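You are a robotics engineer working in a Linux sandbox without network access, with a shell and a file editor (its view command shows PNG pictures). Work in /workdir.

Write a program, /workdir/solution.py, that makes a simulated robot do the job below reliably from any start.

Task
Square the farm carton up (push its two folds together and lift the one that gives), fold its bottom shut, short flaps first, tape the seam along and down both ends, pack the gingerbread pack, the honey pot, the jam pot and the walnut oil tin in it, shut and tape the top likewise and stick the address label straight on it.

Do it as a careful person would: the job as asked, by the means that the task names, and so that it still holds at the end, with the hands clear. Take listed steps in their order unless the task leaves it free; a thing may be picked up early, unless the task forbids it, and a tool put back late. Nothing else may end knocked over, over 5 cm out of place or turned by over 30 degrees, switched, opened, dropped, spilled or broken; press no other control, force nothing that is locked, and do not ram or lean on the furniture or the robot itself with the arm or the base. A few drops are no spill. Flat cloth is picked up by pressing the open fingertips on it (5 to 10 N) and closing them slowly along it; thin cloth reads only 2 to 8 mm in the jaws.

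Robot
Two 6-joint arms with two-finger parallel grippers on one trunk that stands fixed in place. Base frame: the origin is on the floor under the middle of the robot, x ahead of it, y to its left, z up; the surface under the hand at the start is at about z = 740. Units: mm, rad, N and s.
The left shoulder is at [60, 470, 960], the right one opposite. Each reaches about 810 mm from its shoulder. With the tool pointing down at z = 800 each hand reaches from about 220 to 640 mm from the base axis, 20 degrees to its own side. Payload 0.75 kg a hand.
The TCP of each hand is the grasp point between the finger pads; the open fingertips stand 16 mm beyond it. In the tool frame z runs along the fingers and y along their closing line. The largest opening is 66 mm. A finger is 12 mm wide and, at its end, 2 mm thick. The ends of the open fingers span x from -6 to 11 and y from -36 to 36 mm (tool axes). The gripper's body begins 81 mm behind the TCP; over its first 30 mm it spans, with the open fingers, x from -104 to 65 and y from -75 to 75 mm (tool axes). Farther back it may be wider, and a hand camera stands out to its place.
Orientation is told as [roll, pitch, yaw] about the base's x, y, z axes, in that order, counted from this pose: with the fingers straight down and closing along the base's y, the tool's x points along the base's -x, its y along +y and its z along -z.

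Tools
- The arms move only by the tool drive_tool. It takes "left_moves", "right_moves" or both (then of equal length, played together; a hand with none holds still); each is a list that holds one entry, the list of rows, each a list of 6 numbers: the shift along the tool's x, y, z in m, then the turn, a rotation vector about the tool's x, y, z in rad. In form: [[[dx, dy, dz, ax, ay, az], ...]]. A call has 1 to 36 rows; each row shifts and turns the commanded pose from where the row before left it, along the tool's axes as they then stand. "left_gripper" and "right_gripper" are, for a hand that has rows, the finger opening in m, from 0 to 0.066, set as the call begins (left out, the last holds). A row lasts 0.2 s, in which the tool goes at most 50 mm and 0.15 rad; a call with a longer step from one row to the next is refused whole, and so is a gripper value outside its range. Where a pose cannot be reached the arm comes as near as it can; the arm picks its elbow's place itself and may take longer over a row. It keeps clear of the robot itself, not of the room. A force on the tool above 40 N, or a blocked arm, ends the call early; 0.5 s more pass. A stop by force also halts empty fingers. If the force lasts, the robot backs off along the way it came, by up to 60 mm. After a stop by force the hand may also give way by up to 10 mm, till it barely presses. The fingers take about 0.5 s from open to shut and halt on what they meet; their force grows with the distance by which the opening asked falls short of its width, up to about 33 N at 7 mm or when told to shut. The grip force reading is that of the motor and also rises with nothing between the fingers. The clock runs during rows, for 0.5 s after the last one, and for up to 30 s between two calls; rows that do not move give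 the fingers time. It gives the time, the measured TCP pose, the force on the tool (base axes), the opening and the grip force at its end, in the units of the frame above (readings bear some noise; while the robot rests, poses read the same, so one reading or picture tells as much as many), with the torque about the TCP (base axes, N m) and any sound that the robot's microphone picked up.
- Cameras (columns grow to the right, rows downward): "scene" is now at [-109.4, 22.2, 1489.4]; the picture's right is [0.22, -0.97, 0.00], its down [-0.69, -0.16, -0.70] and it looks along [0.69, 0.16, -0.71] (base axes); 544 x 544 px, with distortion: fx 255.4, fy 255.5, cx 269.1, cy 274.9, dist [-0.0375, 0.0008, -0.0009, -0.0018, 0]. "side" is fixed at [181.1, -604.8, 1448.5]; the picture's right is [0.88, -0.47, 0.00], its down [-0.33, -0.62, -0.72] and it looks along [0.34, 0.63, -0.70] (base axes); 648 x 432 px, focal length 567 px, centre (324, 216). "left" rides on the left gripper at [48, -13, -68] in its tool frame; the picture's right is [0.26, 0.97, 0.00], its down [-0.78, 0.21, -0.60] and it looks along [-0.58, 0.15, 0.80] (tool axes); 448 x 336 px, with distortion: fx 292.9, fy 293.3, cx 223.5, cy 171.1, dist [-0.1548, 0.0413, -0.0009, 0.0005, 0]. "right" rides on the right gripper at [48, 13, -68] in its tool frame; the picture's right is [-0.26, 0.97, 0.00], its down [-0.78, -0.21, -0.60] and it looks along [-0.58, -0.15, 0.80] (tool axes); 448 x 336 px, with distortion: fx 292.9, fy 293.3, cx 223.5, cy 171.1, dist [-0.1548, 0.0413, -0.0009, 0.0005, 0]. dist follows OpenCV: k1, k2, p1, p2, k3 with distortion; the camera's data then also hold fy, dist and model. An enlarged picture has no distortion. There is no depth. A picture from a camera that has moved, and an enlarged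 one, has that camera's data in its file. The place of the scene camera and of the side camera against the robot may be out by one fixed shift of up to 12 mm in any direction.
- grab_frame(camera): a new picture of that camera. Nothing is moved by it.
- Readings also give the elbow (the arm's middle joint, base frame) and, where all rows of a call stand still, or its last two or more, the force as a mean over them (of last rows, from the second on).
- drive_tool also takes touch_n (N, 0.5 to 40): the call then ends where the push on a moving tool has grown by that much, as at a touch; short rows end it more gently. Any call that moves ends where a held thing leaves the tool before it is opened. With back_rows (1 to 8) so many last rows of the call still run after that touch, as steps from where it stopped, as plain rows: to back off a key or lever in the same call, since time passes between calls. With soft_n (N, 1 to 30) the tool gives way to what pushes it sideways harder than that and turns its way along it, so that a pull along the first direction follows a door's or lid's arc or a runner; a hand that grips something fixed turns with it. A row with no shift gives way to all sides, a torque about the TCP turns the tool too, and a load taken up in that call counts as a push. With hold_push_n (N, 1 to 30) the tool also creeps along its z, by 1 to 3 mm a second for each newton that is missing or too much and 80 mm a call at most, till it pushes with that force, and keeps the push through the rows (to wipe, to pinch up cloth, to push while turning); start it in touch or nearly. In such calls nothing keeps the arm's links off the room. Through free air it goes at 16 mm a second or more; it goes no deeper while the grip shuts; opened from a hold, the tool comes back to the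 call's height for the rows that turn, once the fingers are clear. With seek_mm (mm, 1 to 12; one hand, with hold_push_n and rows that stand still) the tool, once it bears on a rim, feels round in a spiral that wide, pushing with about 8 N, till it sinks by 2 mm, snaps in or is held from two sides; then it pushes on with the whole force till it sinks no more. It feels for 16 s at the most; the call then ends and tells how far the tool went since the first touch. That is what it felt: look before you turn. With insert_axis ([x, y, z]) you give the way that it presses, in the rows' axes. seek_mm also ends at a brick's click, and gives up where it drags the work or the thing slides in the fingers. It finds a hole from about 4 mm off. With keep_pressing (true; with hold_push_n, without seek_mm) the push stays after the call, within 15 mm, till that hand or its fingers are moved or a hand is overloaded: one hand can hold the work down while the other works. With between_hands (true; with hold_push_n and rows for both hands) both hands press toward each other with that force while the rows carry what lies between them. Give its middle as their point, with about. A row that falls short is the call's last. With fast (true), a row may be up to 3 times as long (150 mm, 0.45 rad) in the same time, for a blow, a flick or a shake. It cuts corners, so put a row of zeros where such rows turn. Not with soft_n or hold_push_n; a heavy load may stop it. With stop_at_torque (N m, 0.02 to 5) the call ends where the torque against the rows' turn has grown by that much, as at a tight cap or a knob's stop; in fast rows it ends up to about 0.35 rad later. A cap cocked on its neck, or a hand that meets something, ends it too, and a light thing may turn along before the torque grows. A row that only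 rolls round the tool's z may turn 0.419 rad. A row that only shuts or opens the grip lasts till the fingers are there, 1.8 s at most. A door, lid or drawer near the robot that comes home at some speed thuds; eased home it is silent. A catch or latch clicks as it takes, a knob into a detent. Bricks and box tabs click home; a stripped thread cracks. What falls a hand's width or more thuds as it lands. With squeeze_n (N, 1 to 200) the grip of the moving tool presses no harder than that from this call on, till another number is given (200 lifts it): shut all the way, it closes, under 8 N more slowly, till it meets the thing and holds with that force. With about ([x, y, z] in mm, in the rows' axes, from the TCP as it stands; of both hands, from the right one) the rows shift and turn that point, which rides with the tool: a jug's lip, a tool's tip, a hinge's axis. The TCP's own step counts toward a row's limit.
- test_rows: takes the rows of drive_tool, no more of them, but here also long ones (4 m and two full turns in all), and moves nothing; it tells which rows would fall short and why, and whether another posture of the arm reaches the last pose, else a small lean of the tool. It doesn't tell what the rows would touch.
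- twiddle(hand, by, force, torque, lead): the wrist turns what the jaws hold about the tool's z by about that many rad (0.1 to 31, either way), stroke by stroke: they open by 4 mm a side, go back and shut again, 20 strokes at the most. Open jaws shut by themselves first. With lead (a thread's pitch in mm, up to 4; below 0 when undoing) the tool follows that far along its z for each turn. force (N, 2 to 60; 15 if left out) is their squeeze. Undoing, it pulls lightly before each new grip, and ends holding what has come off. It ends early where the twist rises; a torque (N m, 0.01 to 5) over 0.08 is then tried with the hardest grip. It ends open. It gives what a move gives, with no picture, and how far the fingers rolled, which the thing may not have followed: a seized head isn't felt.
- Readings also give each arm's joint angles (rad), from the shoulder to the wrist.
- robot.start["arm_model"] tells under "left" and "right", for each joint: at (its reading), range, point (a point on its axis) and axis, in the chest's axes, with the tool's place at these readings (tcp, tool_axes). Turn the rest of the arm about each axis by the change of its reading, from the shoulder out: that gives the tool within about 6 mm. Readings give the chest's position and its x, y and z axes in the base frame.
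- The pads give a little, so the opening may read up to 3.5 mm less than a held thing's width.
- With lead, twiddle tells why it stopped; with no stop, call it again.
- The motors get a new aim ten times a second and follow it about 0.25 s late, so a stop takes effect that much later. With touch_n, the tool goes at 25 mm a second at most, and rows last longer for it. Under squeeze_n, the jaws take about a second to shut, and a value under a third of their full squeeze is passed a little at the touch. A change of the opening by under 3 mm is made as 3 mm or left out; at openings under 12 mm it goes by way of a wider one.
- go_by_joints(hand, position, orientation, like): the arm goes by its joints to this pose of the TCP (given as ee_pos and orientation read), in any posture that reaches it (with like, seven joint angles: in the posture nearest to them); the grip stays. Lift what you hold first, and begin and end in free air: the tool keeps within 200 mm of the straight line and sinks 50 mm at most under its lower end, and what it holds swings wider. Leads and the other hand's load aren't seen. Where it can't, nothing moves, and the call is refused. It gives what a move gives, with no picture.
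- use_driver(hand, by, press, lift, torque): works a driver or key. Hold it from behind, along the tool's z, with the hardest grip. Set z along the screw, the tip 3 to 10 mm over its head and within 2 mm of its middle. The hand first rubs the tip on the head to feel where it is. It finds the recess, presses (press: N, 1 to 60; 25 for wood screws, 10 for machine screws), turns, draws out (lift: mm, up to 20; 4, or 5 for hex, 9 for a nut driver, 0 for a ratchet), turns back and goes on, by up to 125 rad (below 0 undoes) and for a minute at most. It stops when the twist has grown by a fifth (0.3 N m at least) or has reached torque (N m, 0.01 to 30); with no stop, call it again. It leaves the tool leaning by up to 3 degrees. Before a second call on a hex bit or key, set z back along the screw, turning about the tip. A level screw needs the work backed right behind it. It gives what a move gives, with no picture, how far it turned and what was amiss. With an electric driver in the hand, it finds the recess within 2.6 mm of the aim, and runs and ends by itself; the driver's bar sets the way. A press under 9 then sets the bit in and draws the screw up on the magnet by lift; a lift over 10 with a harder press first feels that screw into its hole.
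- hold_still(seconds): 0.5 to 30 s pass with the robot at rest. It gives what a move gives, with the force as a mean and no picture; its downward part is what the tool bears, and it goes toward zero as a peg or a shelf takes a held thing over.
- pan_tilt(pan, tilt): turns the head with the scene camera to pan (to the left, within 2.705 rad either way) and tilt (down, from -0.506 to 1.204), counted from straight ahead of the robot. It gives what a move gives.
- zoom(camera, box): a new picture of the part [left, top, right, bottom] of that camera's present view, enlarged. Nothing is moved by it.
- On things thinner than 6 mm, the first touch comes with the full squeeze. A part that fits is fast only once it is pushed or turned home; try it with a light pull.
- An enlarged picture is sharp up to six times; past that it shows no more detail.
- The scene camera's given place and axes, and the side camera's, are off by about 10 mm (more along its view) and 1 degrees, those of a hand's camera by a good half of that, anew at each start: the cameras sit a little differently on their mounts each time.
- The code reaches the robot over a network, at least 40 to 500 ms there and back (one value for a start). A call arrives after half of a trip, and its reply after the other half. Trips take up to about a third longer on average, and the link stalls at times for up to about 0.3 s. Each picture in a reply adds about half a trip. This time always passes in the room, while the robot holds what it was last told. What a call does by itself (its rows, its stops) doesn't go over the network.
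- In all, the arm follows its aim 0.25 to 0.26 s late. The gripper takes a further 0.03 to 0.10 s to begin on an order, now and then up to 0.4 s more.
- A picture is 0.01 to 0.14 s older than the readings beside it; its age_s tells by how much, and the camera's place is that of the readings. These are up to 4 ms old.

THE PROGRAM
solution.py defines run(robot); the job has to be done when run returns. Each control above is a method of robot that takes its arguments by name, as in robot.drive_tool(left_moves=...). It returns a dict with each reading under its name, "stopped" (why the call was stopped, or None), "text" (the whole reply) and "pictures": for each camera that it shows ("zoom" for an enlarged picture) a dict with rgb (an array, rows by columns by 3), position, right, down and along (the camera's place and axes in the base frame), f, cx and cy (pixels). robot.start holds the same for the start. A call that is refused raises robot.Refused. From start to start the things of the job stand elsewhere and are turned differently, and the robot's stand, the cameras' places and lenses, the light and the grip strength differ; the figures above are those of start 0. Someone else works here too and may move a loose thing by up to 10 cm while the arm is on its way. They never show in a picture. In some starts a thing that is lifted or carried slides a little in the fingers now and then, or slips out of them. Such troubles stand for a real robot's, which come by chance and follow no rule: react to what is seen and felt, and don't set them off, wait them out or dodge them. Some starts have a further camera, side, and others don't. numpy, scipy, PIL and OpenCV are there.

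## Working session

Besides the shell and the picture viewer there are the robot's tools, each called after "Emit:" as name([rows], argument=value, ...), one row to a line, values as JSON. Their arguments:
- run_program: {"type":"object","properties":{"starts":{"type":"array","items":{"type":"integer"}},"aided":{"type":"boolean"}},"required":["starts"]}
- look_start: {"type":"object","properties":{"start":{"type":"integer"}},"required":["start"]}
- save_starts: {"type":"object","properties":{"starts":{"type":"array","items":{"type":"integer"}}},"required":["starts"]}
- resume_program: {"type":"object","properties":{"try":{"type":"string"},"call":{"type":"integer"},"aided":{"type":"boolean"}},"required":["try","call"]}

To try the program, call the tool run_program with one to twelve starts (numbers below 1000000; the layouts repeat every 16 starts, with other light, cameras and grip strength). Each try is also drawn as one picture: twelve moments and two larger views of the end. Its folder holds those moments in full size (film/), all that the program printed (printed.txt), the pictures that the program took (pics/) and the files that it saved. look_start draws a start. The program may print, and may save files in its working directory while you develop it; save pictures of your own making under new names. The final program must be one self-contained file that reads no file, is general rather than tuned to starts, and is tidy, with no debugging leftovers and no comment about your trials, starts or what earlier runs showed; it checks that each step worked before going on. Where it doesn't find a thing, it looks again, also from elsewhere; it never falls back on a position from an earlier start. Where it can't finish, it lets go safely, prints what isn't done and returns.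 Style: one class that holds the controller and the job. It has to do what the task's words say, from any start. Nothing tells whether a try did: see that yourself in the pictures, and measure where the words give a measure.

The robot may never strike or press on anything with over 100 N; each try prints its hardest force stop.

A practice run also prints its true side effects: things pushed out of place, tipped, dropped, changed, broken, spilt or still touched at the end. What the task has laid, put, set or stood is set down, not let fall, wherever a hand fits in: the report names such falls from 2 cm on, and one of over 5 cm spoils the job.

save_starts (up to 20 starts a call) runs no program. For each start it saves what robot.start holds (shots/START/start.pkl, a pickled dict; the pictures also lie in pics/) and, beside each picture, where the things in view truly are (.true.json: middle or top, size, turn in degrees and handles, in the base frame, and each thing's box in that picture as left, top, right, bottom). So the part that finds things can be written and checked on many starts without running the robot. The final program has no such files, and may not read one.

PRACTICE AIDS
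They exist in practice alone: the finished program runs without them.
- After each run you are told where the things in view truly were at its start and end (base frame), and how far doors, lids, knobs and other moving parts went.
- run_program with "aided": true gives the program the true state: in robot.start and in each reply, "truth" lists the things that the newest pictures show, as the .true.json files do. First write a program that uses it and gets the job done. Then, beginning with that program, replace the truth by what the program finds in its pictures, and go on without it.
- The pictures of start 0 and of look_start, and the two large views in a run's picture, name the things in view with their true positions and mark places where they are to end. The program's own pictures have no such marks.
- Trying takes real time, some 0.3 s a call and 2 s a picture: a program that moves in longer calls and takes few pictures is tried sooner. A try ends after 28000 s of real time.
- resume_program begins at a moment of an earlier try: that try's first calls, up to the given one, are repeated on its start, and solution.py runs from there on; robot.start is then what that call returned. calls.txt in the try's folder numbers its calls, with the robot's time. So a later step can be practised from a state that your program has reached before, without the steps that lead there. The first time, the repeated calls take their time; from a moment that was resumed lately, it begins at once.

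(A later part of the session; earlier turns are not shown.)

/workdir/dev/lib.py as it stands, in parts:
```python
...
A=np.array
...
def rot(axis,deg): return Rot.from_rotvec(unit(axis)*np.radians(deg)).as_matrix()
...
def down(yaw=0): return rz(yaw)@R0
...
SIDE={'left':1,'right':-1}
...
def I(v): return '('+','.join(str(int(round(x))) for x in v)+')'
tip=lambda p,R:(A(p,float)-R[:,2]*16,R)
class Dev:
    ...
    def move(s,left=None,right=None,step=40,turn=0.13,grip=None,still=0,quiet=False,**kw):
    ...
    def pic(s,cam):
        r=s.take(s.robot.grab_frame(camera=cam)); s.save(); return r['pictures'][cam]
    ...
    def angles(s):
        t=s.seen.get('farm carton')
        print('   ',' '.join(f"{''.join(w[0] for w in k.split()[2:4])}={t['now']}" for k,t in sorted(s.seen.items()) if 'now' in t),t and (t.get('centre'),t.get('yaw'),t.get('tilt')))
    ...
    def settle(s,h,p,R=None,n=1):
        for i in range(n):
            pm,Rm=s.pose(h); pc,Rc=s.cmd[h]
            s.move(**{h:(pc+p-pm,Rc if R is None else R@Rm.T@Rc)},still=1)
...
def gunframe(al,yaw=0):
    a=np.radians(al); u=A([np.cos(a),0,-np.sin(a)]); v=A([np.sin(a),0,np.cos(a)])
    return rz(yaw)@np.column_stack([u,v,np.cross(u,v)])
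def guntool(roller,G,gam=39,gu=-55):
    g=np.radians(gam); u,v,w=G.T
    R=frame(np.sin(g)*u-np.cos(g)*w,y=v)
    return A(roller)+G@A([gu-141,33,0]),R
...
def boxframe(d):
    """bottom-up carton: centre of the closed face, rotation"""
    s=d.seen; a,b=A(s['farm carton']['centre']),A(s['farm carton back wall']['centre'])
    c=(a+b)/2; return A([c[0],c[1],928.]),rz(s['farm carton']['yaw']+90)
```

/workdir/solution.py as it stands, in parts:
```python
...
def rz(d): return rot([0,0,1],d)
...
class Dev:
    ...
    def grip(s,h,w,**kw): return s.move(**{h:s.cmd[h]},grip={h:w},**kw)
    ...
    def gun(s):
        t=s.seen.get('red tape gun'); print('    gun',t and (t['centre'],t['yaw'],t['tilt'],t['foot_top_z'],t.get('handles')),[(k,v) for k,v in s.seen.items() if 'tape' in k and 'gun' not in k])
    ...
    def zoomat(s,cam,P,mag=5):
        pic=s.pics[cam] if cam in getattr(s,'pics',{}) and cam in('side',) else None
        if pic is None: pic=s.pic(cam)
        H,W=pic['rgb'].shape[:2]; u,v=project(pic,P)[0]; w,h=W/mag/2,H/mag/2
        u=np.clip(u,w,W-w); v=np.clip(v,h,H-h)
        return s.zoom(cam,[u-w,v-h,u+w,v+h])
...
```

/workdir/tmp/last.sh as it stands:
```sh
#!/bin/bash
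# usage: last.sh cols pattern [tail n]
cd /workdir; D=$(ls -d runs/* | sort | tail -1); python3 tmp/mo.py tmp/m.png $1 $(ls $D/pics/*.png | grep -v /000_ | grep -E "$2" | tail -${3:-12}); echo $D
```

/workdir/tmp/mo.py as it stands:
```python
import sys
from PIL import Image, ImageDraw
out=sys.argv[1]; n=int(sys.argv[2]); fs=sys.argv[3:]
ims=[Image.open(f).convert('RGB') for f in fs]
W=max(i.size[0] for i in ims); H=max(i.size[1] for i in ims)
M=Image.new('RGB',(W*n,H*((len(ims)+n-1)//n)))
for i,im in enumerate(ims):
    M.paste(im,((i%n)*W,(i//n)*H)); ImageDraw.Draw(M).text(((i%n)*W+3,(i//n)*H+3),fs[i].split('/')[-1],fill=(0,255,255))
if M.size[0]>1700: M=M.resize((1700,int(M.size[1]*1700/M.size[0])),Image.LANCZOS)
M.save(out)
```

View /workdir/tmp/m.png

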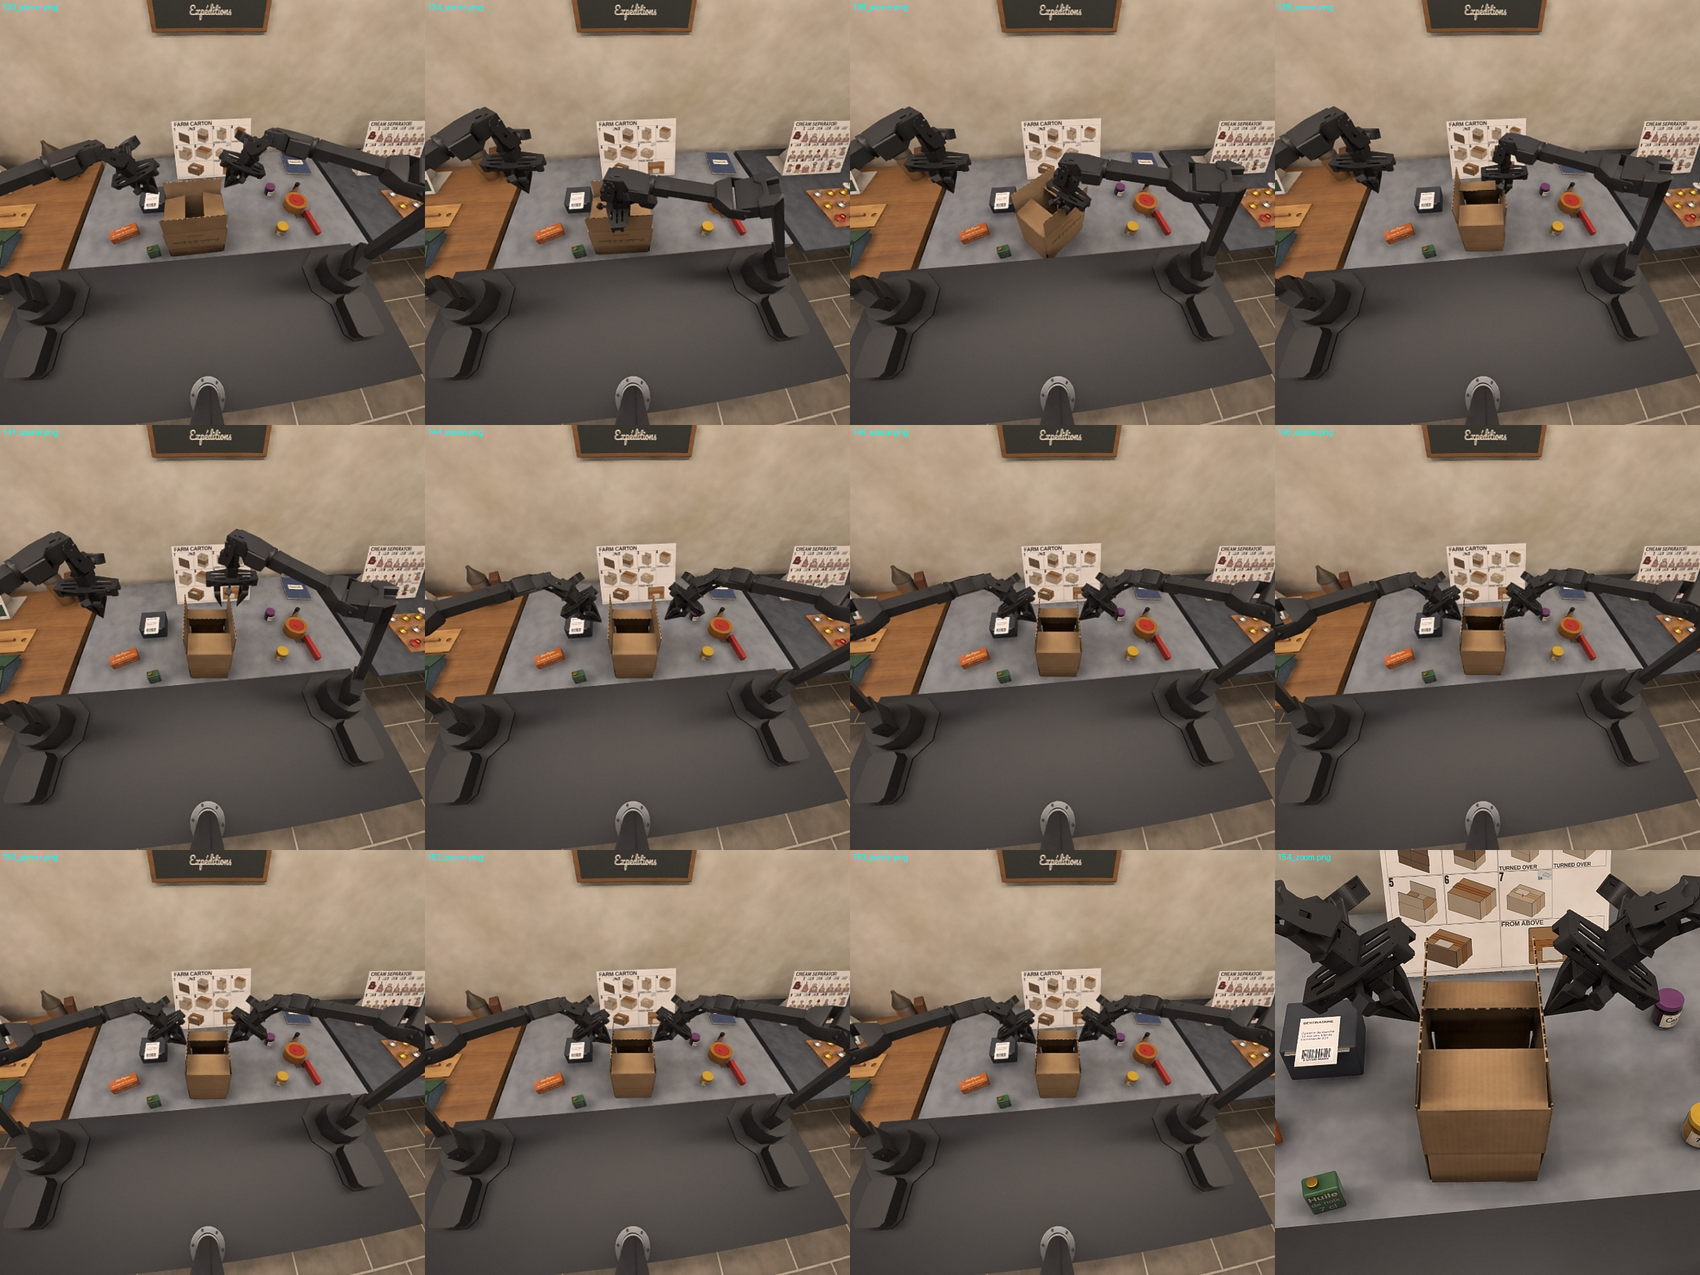

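```bash
cd /workdir
dev/mk 12 <<'E'
def run(robot):
    d=Dev(robot,'029_start12',97)
    d.pic('scene'); o,C=boxframe(d)
    def push(y,z,lean):
        return {h:tip(o+C@A([12,s*y,z]),C@rot([0,1,0],-14)@rot([1,0,0],-s*lean)@down(0)) for h,s in SIDE.items()}
    def seq(L,**k):
        W=[push(*x) for x in L]; d.move(**{h:[w[h] for w in W] for h in SIDE},**k)
    seq([(55,30,22),(58,-20,18),(72,-42,12)],step=12,still=1); d.pic('scene'); d.angles()
    for w in ((82,-45,6),(90,-45,1),(97,-42,-2)):
        seq([w],step=5,turn=0.04,still=1); d.pic('scene'); d.angles()
    seq([(80,-42,8),(60,-20,18),(55,40,22),(80,120,22)],step=12,still=1); d.pic('scene'); d.angles()
E
```

```text
dry ok {'left': array([0.96, 0.06, 1.56, 0.03, 1.07, 0.92]), 'right': array([0.95, 0.07, 1.54, 0.05, 1.08, 0.87])}
```

Emit:
resume_program(try="029_start12", call=97, aided=true)

```text
start 12: the program ran to its end; ended at 167 s after 11 calls; force stops 0; side effects: none; picture: runs/031_start12/film.png
truly, at the start (base frame, mm): farm carton middle [400.0, -40.0, 742.0], turned -90.0 degrees; gingerbread pack middle [360.0, 322.0, 761.0], turned -69.0 degrees; farm carton inside top [350.0, -40.0, 823.0], turned -90.0 degrees; honey pot middle [310.0, -380.0, 769.0], turned -90.0 degrees; jam pot middle [384.0, -382.0, 769.0], turned -62.0 degrees; walnut oil tin middle [252.0, 181.0, 774.0], turned 102.0 degrees; address label middle [498.0, 200.0, 815.0], turned -90.0 degrees; label feeder middle [531.0, 200.0, 777.0], turned -90.0 degrees; farm carton left wall middle [400.0, -10.0, 748.0], turned to 2.0 degrees (shut 90.0, open 0.0); farm carton left bottom flap middle [308.0, -10.0, 748.0], turned to 0.0 degrees (shut 90.0, open 0.0); farm carton left top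 flap middle [492.0, -10.0, 748.0], turned to 0.0 degrees (shut 90.0, open 0.0); farm carton front bottom flap middle [304.0, -40.0, 742.0], turned to 0.0 degrees (shut 90.0, open 0.0); farm carton front top flap middle [496.0, -40.0, 742.0], turned to 0.0 degrees (shut 90.0, open 0.0); farm carton back bottom flap middle [304.0, -200.0, 751.0], turned to 0.0 degrees (shut 90.0, open 0.0); farm carton back wall middle [400.0, -200.0, 751.0], turned to 178.0 degrees (shut 90.0, open 0.0); farm carton back top flap middle [496.0, -200.0, 751.0], turned to 0.0 degrees (shut 90.0, open 0.0)
truly, at the end (base frame, mm): farm carton middle [231.0, 4.0, 876.0], turned -89.0 degrees; gingerbread pack middle [360.0, 322.0, 761.0], turned -69.0 degrees; farm carton inside top [313.0, 6.0, 926.0], turned -89.0 degrees; honey pot middle [310.0, -380.0, 769.0], turned -90.0 degrees; jam pot middle [558.0, -398.0, 769.0], turned -63.0 degrees; walnut oil tin middle [252.0, 181.0, 774.0], turned 102.0 degrees; address label middle [498.0, 200.0, 815.0], turned -90.0 degrees; farm carton left bottom flap middle [310.0, 74.0, 924.0], turned to 96.0 degrees (shut 90.0, open 0.0); farm carton right bottom flap middle [316.0, -68.0, 924.0], turned to 96.1 degrees (shut 90.0, open 0.0); farm carton back bottom flap middle [396.0, 2.0, 973.0], turned to -1.3 degrees (shut 90.0, open 0.0); farm carton front bottom flap middle [230.0, 4.0, 973.0], turned to -1.4 degrees (shut 90.0, open 0.0); farm carton left wall middle [310.0, 115.0, 876.0], turned to 87.6 degrees (shut 90.0, open 0.0); farm carton right wall middle [316.0, -109.0, 876.0], turned to 87.6 degrees (shut 90.0, open 0.0); farm carton back wall middle [395.0, 2.0, 876.0], turned to 92.4 degrees (shut 90.0, open 0.0); farm carton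 left top flap middle [311.0, 115.0, 784.0], turned to 0.0 degrees (shut 90.0, open 0.0); farm carton right top flap middle [315.0, -109.0, 784.0], turned to 0.2 degrees (shut 90.0, open 0.0)
truly, parts that move: farm carton left wall turns from 90 (shut) to 0 (open) degrees: 2 at the start, 2 to 87.6 on the way, 87.6 at the end; farm carton left bottom flap turns from 90 (shut) to 0 (open) degrees: 0 at the start, 0 to 157.9 on the way, 96 at the end; farm carton left top flap turns from 90 (shut) to 0 (open) degrees: 0 at the start, 0 to 0 on the way, 0 at the end; farm carton front bottom flap turns from 90 (shut) to 0 (open) degrees: 0 at the start, -1.4 to 0 on the way, -1.4 at the end; farm carton front top flap turns from 90 (shut) to 0 (open) degrees: 0 at the start, 0 to 0 on the way, 0 at the end; farm carton back bottom flap turns from 90 (shut) to 0 (open) degrees: 0 at the start, -1.3 to 0 on the way, -1.3 at the end; farm carton back wall turns from 90 (shut) to 0 (open) degrees: 178 at the start, 92.4 to 178 on the way, 92.4 at the end; farm carton back top flap turns from 90 (shut) to 0 (open) degrees: 0 at the start, 0 to 0 on the way, 0 at the end
#99 t158 l p(324,74,912) e(2,-3,11) er(-1,-1,0) F(-1,2,4) w0.0
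#99 t158 r p(325,-70,911) e(0,4,10) er(1,-1,0) F(0,-1,2) w0.0
    bb=-1.3 bw=92.5 fb=-1.4 lb=132.5 lt=0.0 lw=87.5 rb=131.4 rt=0.2 rw=87.5 ([234.0, 3.0, 876.0], -89.0, 90)
#101 t159 l p(321,84,905) e(0,-1,7) er(-1,-1,0) F(-4,5,1) w0.0
#101 t159 r p(323,-79,904) e(-2,3,5) er(1,0,0) F(-3,-5,-1) w0.0
    bb=-1.3 bw=92.5 fb=-1.4 lb=146.5 lt=0.0 lw=87.5 rb=144.3 rt=0.2 rw=87.5 ([233.0, 3.0, 876.0], -89.0, 90)
#103 t161 l p(321,90,904) e(-1,-2,6) er(-1,-1,0) F(-4,6,1) w0.0
#103 t161 r p(322,-86,904) e(-3,3,6) er(1,0,0) F(-4,-4,0) w0.0
    bb=-1.3 bw=92.5 fb=-1.4 lb=154.5 lt=0.0 lw=87.5 rb=151.8 rt=0.2 rw=87.5 ([233.0, 3.0, 876.0], -89.0, 90)
#105 t163 l p(318,94,908) e(-3,-4,6) er(-1,-1,0) F(-4,3,-2) w0.0
#105 t163 r p(321,-90,906) e(-4,5,5) er(2,0,0) F(-5,-2,0) w0.0
    bb=-1.3 bw=92.7 fb=-1.4 lb=157.9 lt=0.0 lw=87.3 rb=156.0 rt=0.2 rw=87.3 ([231.0, 3.0, 877.0], -88.0, 90)
#107 t167 l p(321,87,1050) e(-1,-1,-13) er(2,1,0) F(-1,0,-6) w0.0
#107 t167 r p(324,-83,1049) e(0,2,-13) er(-1,1,0) F(0,1,-6) w0.0
    bb=-1.3 bw=92.4 fb=-1.4 lb=96.0 lt=0.0 lw=87.6 rb=96.1 rt=0.2 rw=87.6 ([231.0, 4.0, 876.0], -89.0, 90)
```

```bash
cd /workdir; for r in 012_start7 013_start7; do echo "== $r"; sed -n '/^def run/,$p' runs/$r/solution.py; done; grep -h gun runs/012_start7/printed.txt | head -4; ls runs/011_start7/pics runs/012_start7/pics runs/013_start7/pics | grep png | tr '\n' ' '
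dev/mk 12 <<'E'
def run(robot):
    d=Dev(robot,'031_start12',108)
    d.pic('scene'); o,C=boxframe(d)
    d.move(left=([300,260,1100],down(0)),right=(o+C@A([-82,0,135]),C@down(-90)),grip={'right':50},quiet=True)
    d.move(right=o+C@A([-82,0,52]),step=15,still=1,quiet=True)
    d.grip('right',0,still=3)
    o1=A([345,-50,928.]); y0=np.degrees(np.arctan2(C[1,0],C[0,0]))
    def at(k,z): 
        Q=rz(y0+(93-y0)*k); return (o+(o1-o)*k+Q@A([-82,0,z]),Q@down(-90))
    d.move(right=[at(0,80)]+[at(k,80) for k in np.linspace(.1,1,10)]+[at(1,48)],step=14,turn=0.11,still=1); d.pic('scene'); d.angles()
    d.grip('right',50,still=2,quiet=True); d.move(right=d.cmd['right'][0]+[0,0,80],step=20,quiet=True); d.pic('scene'); d.angles()
    o,C=boxframe(d); C=rz((d.seen['farm carton']['yaw']+45)%90-45)
    def push(ph,lean,r=62,off=0):
        a=np.radians(ph)
        return {h:tip(o+C@A([-40,s*(80-r*np.sin(a)+off*np.cos(a)),4+r*np.cos(a)+off*np.sin(a)]),C@rot([1,0,0],-s*lean)@down(0)) for h,s in SIDE.items()}
    def seq(L,**k):
        W=[push(*x) for x in L]; d.move(**{h:[w[h] for w in W] for h in SIDE},**k)
    d.move(**push(0,45,125,35),grip={'left':0,'right':0},quiet=True)
    d.move(**push(0,45,62,30),step=20,quiet=True)
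    seq([(0,45,62,4),(20,45,62,4),(40,45,60,4)],step=8,still=1); d.pic('scene'); d.angles()
    seq([(55,45,55,4),(70,45,52,2),(90,45,45,-10)],step=8,still=1); d.pic('scene'); d.angles(); d.zoomat('scene',o,4)
    RL=C@rot([1,0,0],-52)@down(0)
    d.move(left=[tip(o+C@A([-40,35,16]),RL),tip(o+C@A([-40,-12,16]),RL),tip(o+C@A([-40,-12,-12]),RL)],step=8,still=1); d.pic('scene'); d.angles()
    d.move(right=d.cmd['right'][0]+[0,-80,90]); d.pic('scene'); d.angles(); d.zoomat('scene',o,4); d.gun()
E
```

```text
== 012_start7
def run(robot):
    d=Dev(robot)
    d.head(-0.1,0.9)
    C=rz(-8); o=A([355,1,740.]); W=lambda x,y,z:o+C@A([x,y,z])
    RL=C@rot([1,0,0],-40)@down(-160); RR=C@rot([1,0,0],30)@down(0)
    d.move(left=[(A([340,200,1000.]),down(-90)),tip(W(0,130,120),RL)],right=tip(W(-10,-290,120),RR),grip={'left':0,'right':0},quiet=True)
    d.move(left=tip(W(0,130,20),RL),right=tip(W(-10,-290,20),RR),step=25,quiet=True)
    d.move(left=tip(W(0,130,-8),RL),right=tip(W(-10,-290,1),RR),step=10,still=1)
    d.move(left=tip(W(0,110,-8),RL),right=tip(W(-10,-270,1),RR),step=5,still=2)
    d.zoomat('scene',W(0,-80,30),3); d.angles()
    d.move(left=tip(W(0,100,-8),RL),right=tip(W(-10,-258,1),RR),step=3,still=3)
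    d.pic('scene'); d.angles()
    for y,z in ((-250,10),(-242,30),(-234,45),(-228,55)):
        d.move(right=tip(W(-10,y,z),RR),step=4,still=4)
        d.pic('scene'); d.angles()
    d.zoomat('scene',W(0,-80,30),3); d.angles()
== 013_start7
def run(robot):
    d=Dev(robot)
    d.head(-0.1,0.9)
    C=rz(-8); o=A([355,1,740.]); W=lambda x,y,z:o+C@A([x,y,z])
    RL=C@rot([1,0,0],-40)@down(180); RR=C@rot([1,0,0],30)@down(0)
    d.joints('left',*tip(W(0,130,200),RL),like=A([.6,.2,1.9,-2.3,-.7,0]))
    d.move(left=tip(W(0,130,120),RL),right=tip(W(-10,-290,120),RR),grip={'left':0,'right':0},quiet=True)
    d.move(left=tip(W(0,130,20),RL),right=tip(W(-10,-290,20),RR),step=25,quiet=True)
    d.move(left=tip(W(0,130,-8),RL),right=tip(W(-10,-290,1),RR),step=10,still=1)
    d.move(left=tip(W(0,110,-8),RL),right=tip(W(-10,-270,1),RR),step=5,still=2)
    d.zoomat('scene',W(0,-80,30),3); d.angles()
    d.move(left=tip(W(0,100,-8),RL),right=tip(W(-10,-258,1),RR),step=3,still=3)
    d.pic('scene'); d.angles()
    for y,z in ((-250,10),(-242,30),(-234,45),(-228,55)):
        d.move(right=tip(W(-10,y,z),RR),step=4,still=4)
        d.pic('scene'); d.angles()
    d.zoomat('scene',W(0,-80,30),3); d.angles()
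000_left.png 000_right.png 000_scene.png 000_side.png 007_scene.png 008_zoom.png 010_scene.png 012_scene.png 014_scene.png 016_scene.png 018_scene.png 019_scene.png 020_zoom.png 000_left.png 000_right.png 000_scene.png 000_side.png 000_left.png 000_right.png 000_scene.png 000_side.png 009_scene.png 010_zoom.png 012_scene.png 014_scene.png 016_scene.png 018_scene.png 020_scene.png 021_scene.png 022_zoom.png dry ok {'left': array([ 0.97,  0.27,  1.96,  1.39,  0.45, -0.18]), 'right': array([ 0.76, -0.15,  2.06,  0.8 ,  0.81,  0.3 ])}
```

Emit:
resume_program(try="031_start12", call=108, aided=true)

```text
start 12: the program ran to its end; ended at 201 s after 23 calls; force stops 0; side effects: fp carton front bottom is still touched; fp carton back bottom is still touched; picture: runs/032_start12/film.png
truly, at the start (base frame, mm): farm carton middle [400.0, -40.0, 742.0], turned -90.0 degrees; gingerbread pack middle [360.0, 322.0, 761.0], turned -69.0 degrees; farm carton inside top [350.0, -40.0, 823.0], turned -90.0 degrees; honey pot middle [310.0, -380.0, 769.0], turned -90.0 degrees; jam pot middle [384.0, -382.0, 769.0], turned -62.0 degrees; walnut oil tin middle [252.0, 181.0, 774.0], turned 102.0 degrees; address label middle [498.0, 200.0, 815.0], turned -90.0 degrees; label feeder middle [531.0, 200.0, 777.0], turned -90.0 degrees; farm carton left wall middle [400.0, -10.0, 748.0], turned to 2.0 degrees (shut 90.0, open 0.0); farm carton left bottom flap middle [308.0, -10.0, 748.0], turned to 0.0 degrees (shut 90.0, open 0.0); farm carton left top flap middle [492.0, -10.0, 748.0], turned to 0.0 degrees (shut 90.0, open 0.0); farm carton front bottom flap middle [304.0, -40.0, 742.0], turned to 0.0 degrees (shut 90.0, open 0.0); farm carton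 front top flap middle [496.0, -40.0, 742.0], turned to 0.0 degrees (shut 90.0, open 0.0); farm carton back bottom flap middle [304.0, -200.0, 751.0], turned to 0.0 degrees (shut 90.0, open 0.0); farm carton back wall middle [400.0, -200.0, 751.0], turned to 178.0 degrees (shut 90.0, open 0.0); farm carton back top flap middle [496.0, -200.0, 751.0], turned to 0.0 degrees (shut 90.0, open 0.0)
truly, at the end (base frame, mm): farm carton middle [344.0, -147.0, 876.0], turned 0.0 degrees; gingerbread pack middle [360.0, 322.0, 761.0], turned -69.0 degrees; farm carton inside top [344.0, -65.0, 926.0], turned 0.0 degrees; honey pot middle [310.0, -380.0, 769.0], turned -90.0 degrees; jam pot middle [558.0, -398.0, 769.0], turned -63.0 degrees; walnut oil tin middle [252.0, 181.0, 774.0], turned 102.0 degrees; address label middle [498.0, 200.0, 815.0], turned -90.0 degrees; farm carton left bottom flap middle [276.0, -67.0, 927.0], turned to 91.1 degrees (shut 90.0, open 0.0); farm carton front bottom flap middle [344.0, -106.0, 931.0], turned to 90.3 degrees (shut 90.0, open 0.0); farm carton back bottom flap middle [351.0, -24.0, 934.0], turned to 87.6 degrees (shut 90.0, open 0.0); farm carton left wall middle [235.0, -65.0, 876.0], turned to 87.6 degrees (shut 90.0, open 0.0); farm carton right bottom flap middle [419.0, -64.0, 928.0], turned to 90.4 degrees (shut 90.0, open 0.0); farm carton back wall middle [351.0, 17.0, 876.0], turned to 92.4 degrees (shut 90.0, open 0.0); farm carton right wall middle [459.0, -65.0, 876.0], turned to 87.6 degrees (shut 90.0, open 0.0); farm carton left top flap middle [236.0, -64.0, 784.0], turned to 0.0 degrees (shut 90.0, open 0.0); farm carton front top flap middle [344.0, -141.0, 780.0], turned to 7.7 degrees (shut 90.0, open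 0.0)
truly, parts that move: farm carton left wall turns from 90 (shut) to 0 (open) degrees: 2 at the start, 2 to 87.6 on the way, 87.6 at the end; farm carton left bottom flap turns from 90 (shut) to 0 (open) degrees: 0 at the start, 0 to 157.9 on the way, 91.1 at the end; farm carton left top flap turns from 90 (shut) to 0 (open) degrees: 0 at the start, 0 to 0 on the way, 0 at the end; farm carton front bottom flap turns from 90 (shut) to 0 (open) degrees: 0 at the start, -2.7 to 90.3 on the way, 90.3 at the end; farm carton front top flap turns from 90 (shut) to 0 (open) degrees: 0 at the start, 0 to 7.7 on the way, 7.7 at the end; farm carton back bottom flap turns from 90 (shut) to 0 (open) degrees: 0 at the start, -1.3 to 90.3 on the way, 87.6 at the end; farm carton back wall turns from 90 (shut) to 0 (open) degrees: 178 at the start, 92.4 to 178 on the way, 92.4 at the end; farm carton back top flap turns from 90 (shut) to 0 (open) degrees: 0 at the start, 0 to 1.2 on the way, 0.6 at the end
#112 t175 r p(231,2,967) e(0,0,-13) er(-2,0,0) F(5,14,1) w2.4
#113 t181 r p(349,-131,982) e(-1,1,6) er(0,0,0) F(1,1,4) w2.4
    bb=-1.2 bw=92.4 fb=-2.7 ft=4.7 lb=94.5 lw=87.6 rb=94.7 rt=0.2 rw=87.6 ([344.0, -137.0, 891.0], -1.0, 94)
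    bb=-1.1 bw=92.4 fb=-1.1 ft=5.0 lb=94.5 lw=87.6 rb=94.4 rt=0.2 rw=87.6 ([344.0, -143.0, 876.0], 0.0, 90)
#120 t191 l p(311,2,998) e(4,8,6) er(0,-1,0) F(-4,14,2) w0.0
#120 t191 r p(308,-122,996) e(1,-5,4) er(0,0,0) F(-4,-12,2) w0.0
    bb=34.1 bt=1.2 bw=92.4 fb=34.3 ft=5.0 lb=94.4 lw=87.6 rb=94.4 rw=87.6 ([344.0, -143.0, 876.0], 0.0, 90)
#122 t194 l p(311,-17,952) e(4,-3,19) er(-2,-1,1) F(3,-5,9) w0.0
#122 t194 r p(308,-102,948) e(1,5,15) er(2,-1,0) F(1,3,9) w0.0
    bb=89.5 bt=0.6 bw=92.4 fb=90.2 ft=5.6 lb=91.1 lw=87.6 rb=89.9 rw=87.6 ([344.0, -144.0, 876.0], 0.0, 90)
#126 t198 l p(310,-63,950) e(3,-3,24) er(-2,-1,0) F(0,2,13) w0.0
    bb=87.5 bw=92.4 fb=90.3 ft=7.0 lb=91.1 lt=0.0 lw=87.6 rb=90.4 rw=87.6 ([344.0, -146.0, 876.0], 0.0, 90)
#128 t200 r p(306,-186,1015) e(-2,1,-8) er(0,1,0) F(0,2,-5) w0.0
    bb=87.6 bw=92.4 fb=90.3 ft=7.7 lb=91.1 lt=0.0 lw=87.6 rb=90.4 rw=87.6 ([344.0, -147.0, 876.0], 0.0, 90)
    gun None []
```

```bash
cd /workdir; tmp/last.sh 2 'zoom' 2; for r in runs/00[4-8]*; do echo "== $r"; sed -n '/^def run/,$p' $r/solution.py | grep -c guntool; done; sed -n '/^def run/,$p' runs/005_start8/solution.py;  sed -n '/^def run/,$p' runs/008_start12/solution.py
```

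```text
runs/032_start12
== runs/004_start8
0
== runs/005_start8
3
== runs/006_start8
3
== runs/007_start8
2
== runs/008_start12
0
def run(robot):
    d=Dev(robot)
    d.head(-0.25,0.9)
    G=rz(5); g0=A([469,-513,769.])
    hp=g0+G@A([-55,-17,-5])
    d.move(left=(A([330,200,1000.]),down(0)),right=(hp+[0,0,120],down(5)),grip={'right':50})
    d.move(right=hp,step=25,still=1)
    d.settle('right',hp,down(5))
    d.grip('right',0,still=4)
    d.move(right=d.cmd['right'][0]+[0,0,260],step=20,still=2)
    d.move(right=guntool([540,-200,900],gunframe(35)),still=2)
    d.move(right=guntool([540,-200,800],gunframe(35)),left=lookat('left',[490,-200,775],[0.2,-1,-0.45],300,[0,0,-1]),still=2)
    d.pic('left'); d.angles()
    r=d.move(right=guntool([540,-200,740],gunframe(35)),step=5,touch_n=5)
    d.pic('left'); d.angles()
    d.move(right=d.cmd['right'][0]+[0,0,-8],still=2)
    d.pic('left'); d.angles()
    d.move(right=d.cmd['right'][0]+[-100,0,0],step=10,still=2)
    d.pic('left'); d.angles()
    d.move(right=d.cmd['right'][0]+[0,0,40],step=10,still=2)
    d.pic('left'); d.angles()
    d.zoomat('scene',[480,-200,780],4)
    print(d.seen.keys())
def run(robot):
    d=Dev(robot)
    d.head(-0.1,0.9)
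    x=400
    RL=rot([1,0,0],-30)@down(90); RR=rot([1,0,0],10)@down(90)
    tip=lambda p,R:(A(p,float)-R[:,2]*16,R)
    d.move(left=tip([x,90,860],RL),right=tip([x,-332,860],RR))
    d.move(left=tip([x,90,765],RL),right=tip([x,-332,765],RR),step=20,still=1)
    d.move(left=tip([x,90,738],RL),right=tip([x,-332,738],RR),step=10,still=2)
    d.pic('right'); d.angles()
    d.move(left=tip([x,72,738],RL),right=tip([x,-310,738],RR),step=5,still=2)
    d.pic('right'); d.angles()
    d.move(left=tip([x,66,738],RL),right=tip([x,-295,738],RR),step=5,still=2)
    d.zoomat('scene',[x,-120,800],3); d.angles()
    for th in (15,35,60,80,95):
        a=np.radians(th); r=160-(18 if th<40 else 8)
        d.move(right=tip([x,-150-r*np.cos(a)-8*np.sin(a),740+r*np.sin(a)-12*np.cos(a)],RR),step=10,still=1)
        d.zoom('scene',[180,190,380,350]); d.angles()
    d.move(right=d.cmd['right'][0]+[0,-80,20],step=10,still=2)
    d.zoom('scene',[180,190,380,350]); d.angles()
```

View /workdir/tmp/m.png

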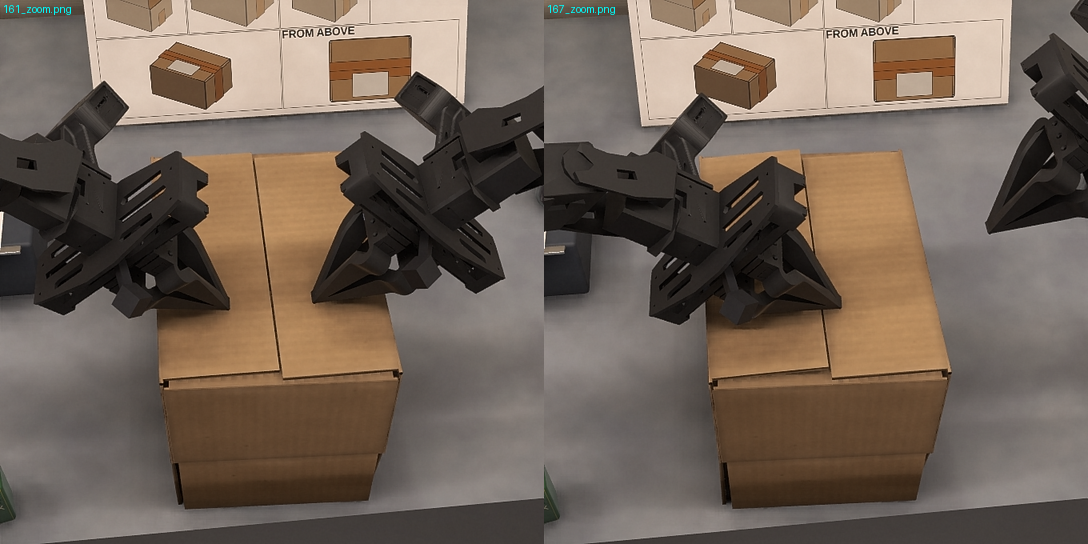

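```bash
cd /workdir; sed -n '/^def run/,$p' runs/007_start8/solution.py; ls runs/005_start8/pics runs/006_start8/pics runs/007_start8/pics | grep png | grep -v 000_ | tr '\n' ' '; python3 tmp/mo.py tmp/m.png 3 $(ls runs/007_start8/pics/*.png | grep -v /000_ | head -6)
```

```text
def run(robot):
    d=Dev(robot,'006_start8',8)
    d.move(left=(A([400,250,1000.]),down(0)),quiet=True)
    d.move(right=guntool([440,-10,800],gunframe(80)),still=2)
    d.move(left=lookat('left',[430,-10,765],[-0.1,-1,-0.7],270,[0,0,-1]),still=2)
    d.pic('left'); d.gun()
    for z in (760,745,730):
        d.move(right=guntool([440,-10,z],gunframe(80)),step=5,still=2)
        d.pic('left'); d.gun()
    d.move(right=d.cmd['right'][0]+[-70,0,0],step=10,still=2)
    d.pic('left'); d.gun()
    d.move(right=d.cmd['right'][0]+[0,0,70],step=10,still=2)
    d.pic('left'); d.gun()
012_left.png 014_left.png 017_left.png 019_left.png 022_left.png 023_scene.png 024_zoom.png 011_left.png 013_left.png 015_left.png 018_left.png 020_left.png 023_left.png 025_left.png 012_left.png 017_left.png 020_left.png 022_left.png 024_left.png 027_left.png 029_left.png 
```

View /workdir/tmp/m.png

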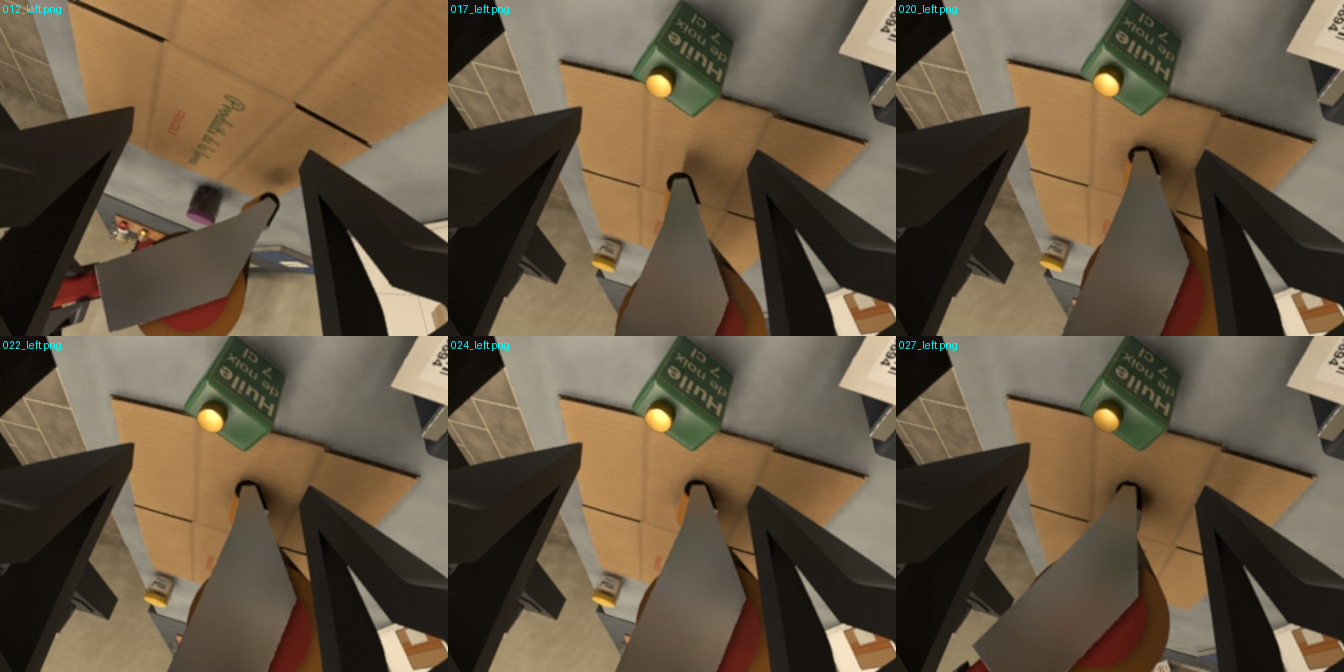

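```bash
cd /workdir; dev/mk 12 <<'E'
def run(robot):
    d=Dev(robot,'032_start12',131)
    d.pic('scene'); d.gun()
    t=d.seen.get('red tape gun',{'yaw':5,'centre':[419,-513,769]}); print(t)
    G=rz(t['yaw']); hp=A(t['centre'])+G@A([-55,-17,-5])
    d.move(right=(hp+[0,0,200],down(t['yaw'])),grip={'right':50},quiet=True)
    d.move(right=hp,step=25,still=1); d.settle('right',hp,down(t['yaw']))
    d.grip('right',0,still=4)
    d.move(right=d.cmd['right'][0]+[0,0,280],step=20,still=2)
    d.move(right=[guntool([520,-300,960],gunframe(45)),guntool([500,-140,985],gunframe(70)),guntool([500,-65,940],gunframe(80)),guntool([500,-65,895],gunframe(84))],still=2)
    d.pic('scene'); d.gun(); d.zoomat('side',[460,-65,950],4); d.zoomat('scene',[460,-65,980],4); d.pic('right')
E
```

```text
dry ok {'left': array([0.98, 0.44, 1.62, 1.14, 0.5 , 0.1 ]), 'right': array([0.52, 0.55, 0.91, 0.76, 1.19, 1.93])}
```

Emit:
resume_program(try="032_start12", call=131, aided=true)

```text
start 12: the program ran to its end; ended at 220 s after 13 calls; force stops 0; side effects: fp carton front bottom is still touched; fp gun is still touched; fp carton back bottom is still touched; fp gun does not stay where it was left; picture: runs/033_start12/film.png
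truly, at the start (base frame, mm): farm carton middle [400.0, -40.0, 742.0], turned -90.0 degrees; gingerbread pack middle [360.0, 322.0, 761.0], turned -69.0 degrees; farm carton inside top [350.0, -40.0, 823.0], turned -90.0 degrees; honey pot middle [310.0, -380.0, 769.0], turned -90.0 degrees; jam pot middle [384.0, -382.0, 769.0], turned -62.0 degrees; walnut oil tin middle [252.0, 181.0, 774.0], turned 102.0 degrees; address label middle [498.0, 200.0, 815.0], turned -90.0 degrees; label feeder middle [531.0, 200.0, 777.0], turned -90.0 degrees; farm carton left wall middle [400.0, -10.0, 748.0], turned to 2.0 degrees (shut 90.0, open 0.0); farm carton left bottom flap middle [308.0, -10.0, 748.0], turned to 0.0 degrees (shut 90.0, open 0.0); farm carton left top flap middle [492.0, -10.0, 748.0], turned to 0.0 degrees (shut 90.0, open 0.0); farm carton front bottom flap middle [304.0, -40.0, 742.0], turned to 0.0 degrees (shut 90.0, open 0.0); farm carton front top flap middle [496.0, -40.0, 742.0], turned to 0.0 degrees (shut 90.0, open 0.0); farm carton back bottom flap middle [304.0, -200.0, 751.0], turned to 0.0 degrees (shut 90.0, open 0.0); farm carton back wall middle [400.0, -200.0, 751.0], turned to 178.0 degrees (shut 90.0, open 0.0); farm carton back top flap middle [496.0, -200.0, 751.0], turned to 0.0 degrees (shut 90.0, open 0.0)
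truly, at the end (base frame, mm): farm carton middle [344.0, -147.0, 876.0], turned 0.0 degrees; gingerbread pack middle [360.0, 322.0, 761.0], turned -69.0 degrees; farm carton inside top [344.0, -65.0, 926.0], turned 0.0 degrees; honey pot middle [310.0, -380.0, 769.0], turned -90.0 degrees; jam pot middle [558.0, -398.0, 769.0], turned -63.0 degrees; walnut oil tin middle [252.0, 181.0, 774.0], turned 102.0 degrees; address label middle [498.0, 200.0, 815.0], turned -90.0 degrees; farm carton left bottom flap middle [276.0, -67.0, 927.0], turned to 91.1 degrees (shut 90.0, open 0.0); farm carton front bottom flap middle [344.0, -107.0, 931.0], turned to 90.3 degrees (shut 90.0, open 0.0); farm carton back bottom flap middle [351.0, -24.0, 934.0], turned to 87.7 degrees (shut 90.0, open 0.0); red tape gun middle [532.0, -73.0, 1024.0], turned -60.0 degrees; farm carton left wall middle [236.0, -65.0, 876.0], turned to 87.6 degrees (shut 90.0, open 0.0); farm carton right bottom flap middle [419.0, -64.0, 928.0], turned to 90.4 degrees (shut 90.0, open 0.0); farm carton back wall middle [351.0, 17.0, 876.0], turned to 92.4 degrees (shut 90.0, open 0.0); farm carton right wall middle [459.0, -65.0, 876.0], turned to 87.6 degrees (shut 90.0, open 0.0); farm carton left top flap middle [236.0, -65.0, 784.0], turned to 0.0 degrees (shut 90.0, open 0.0)
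truly, parts that move: farm carton left wall turns from 90 (shut) to 0 (open) degrees: 2 at the start, 2 to 87.6 on the way, 87.6 at the end; farm carton left bottom flap turns from 90 (shut) to 0 (open) degrees: 0 at the start, 0 to 96 on the way, 91.1 at the end; farm carton left top flap turns from 90 (shut) to 0 (open) degrees: 0 at the start, 0 to 0 on the way, 0 at the end; farm carton front bottom flap turns from 90 (shut) to 0 (open) degrees: 0 at the start, -2.7 to 90.3 on the way, 90.3 at the end; farm carton front top flap turns from 90 (shut) to 0 (open) degrees: 0 at the start, 0 to 7.7 on the way, 7.7 at the end; farm carton back bottom flap turns from 90 (shut) to 0 (open) degrees: 0 at the start, -1.3 to 90.3 on the way, 87.7 at the end; farm carton back wall turns from 90 (shut) to 0 (open) degrees: 178 at the start, 92.4 to 178 on the way, 92.4 at the end; farm carton back top flap turns from 90 (shut) to 0 (open) degrees: 0 at the start, 0 to 1.2 on the way, 0.6 at the end
    gun None []
{'yaw': 5, 'centre': [419, -513, 769]}
#134 t206 r p(368,-532,767) e(2,3,3) er(1,0,0) F(2,-1,4) w49.8
#135 t207 r p(366,-533,763) e(2,4,2) er(1,0,0) F(4,0,5) w49.8
#136 t209 r p(366,-534,763) e(2,4,2) er(1,0,0) F(3,0,8) w21.7
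#137 t213 r p(364,-536,1027) e(0,2,-14) er(1,2,0) F(1,0,-10) w21.7
#138 t218 r p(512,-64,1090) e(0,1,-4) er(-1,1,0) F(2,1,1) w21.7
    gun ([532.0, -73.0, 1025.0], -59.0, 87, [868.0, 1182.0], [[511.0, -67.0, 1117.0]]) []
```

```bash
cd /workdir; tmp/last.sh 3 'zoom|right|scene' 5
```

```text
runs/033_start12
```

View /workdir/tmp/m.png

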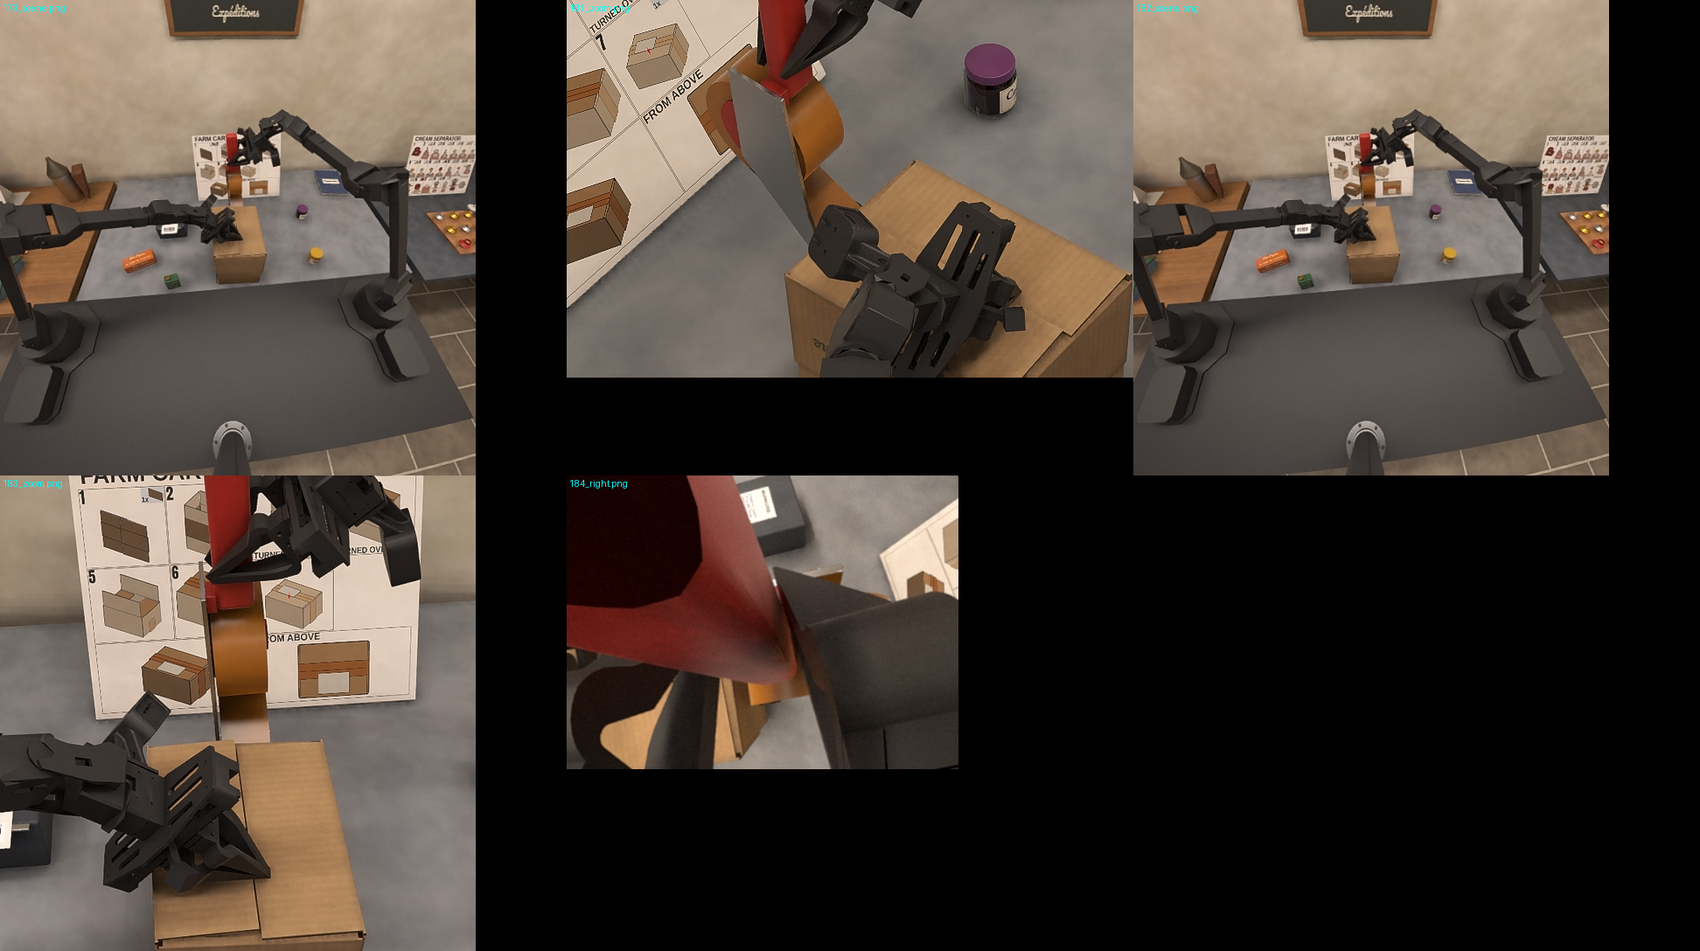

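```bash
cd /workdir; tail -1 runs/033_start12/calls.txt; cat >> dev/lib.py <<'E'
def rollertruth(d):
    """roller centre and alpha from the truth, gun upright and travelling along -x"""
    t=d.seen.get('red tape gun')
    if not t: return None
    c=A(t['centre']); h=A(t['handles'][0])-c
    al=np.degrees(np.arctan2(h[2],-h[0])+np.arctan2(17,93)); G=gunframe(al)
    p=c+G@A([141,-50,0]); p[1]=c[1]-h[1]*141/93
    print('    roller',I(p),'al',round(al),'side',h[1]); return p
E
dev/mk 12 <<'E'
def run(robot):
    d=Dev(robot,'033_start12',144)
    off=A([10,17,14.])
    def go(x,z,al,**k):
        d.move(right=guntool(A([x,-65,z])+off,gunframe(al)),**k); d.pic('scene'); rollertruth(d); d.angles()
    go(489,885,84,step=10,still=1)
    go(464,885,84,step=4,still=3); d.zoomat('side',[460,-65,930],5)
    go(464,935,84,step=8,still=1)
    go(455,945,84,step=5,still=1)
    go(400,938,84,step=8,still=1); d.zoomat('side',[440,-65,940],5); d.zoomat('scene',[440,-65,940],6)
    go(400,990,84,step=8,still=1); d.zoomat('side',[440,-65,940],5); d.zoomat('scene',[440,-65,940],6)
    print([k for k in d.seen])
E
```

```text
144 219.9 s grab_frame
dry ok {'left': array([0.98, 0.44, 1.62, 1.14, 0.5 , 0.1 ]), 'right': array([0.65, 0.35, 0.86, 0.64, 1.3 , 2.2 ])}
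```

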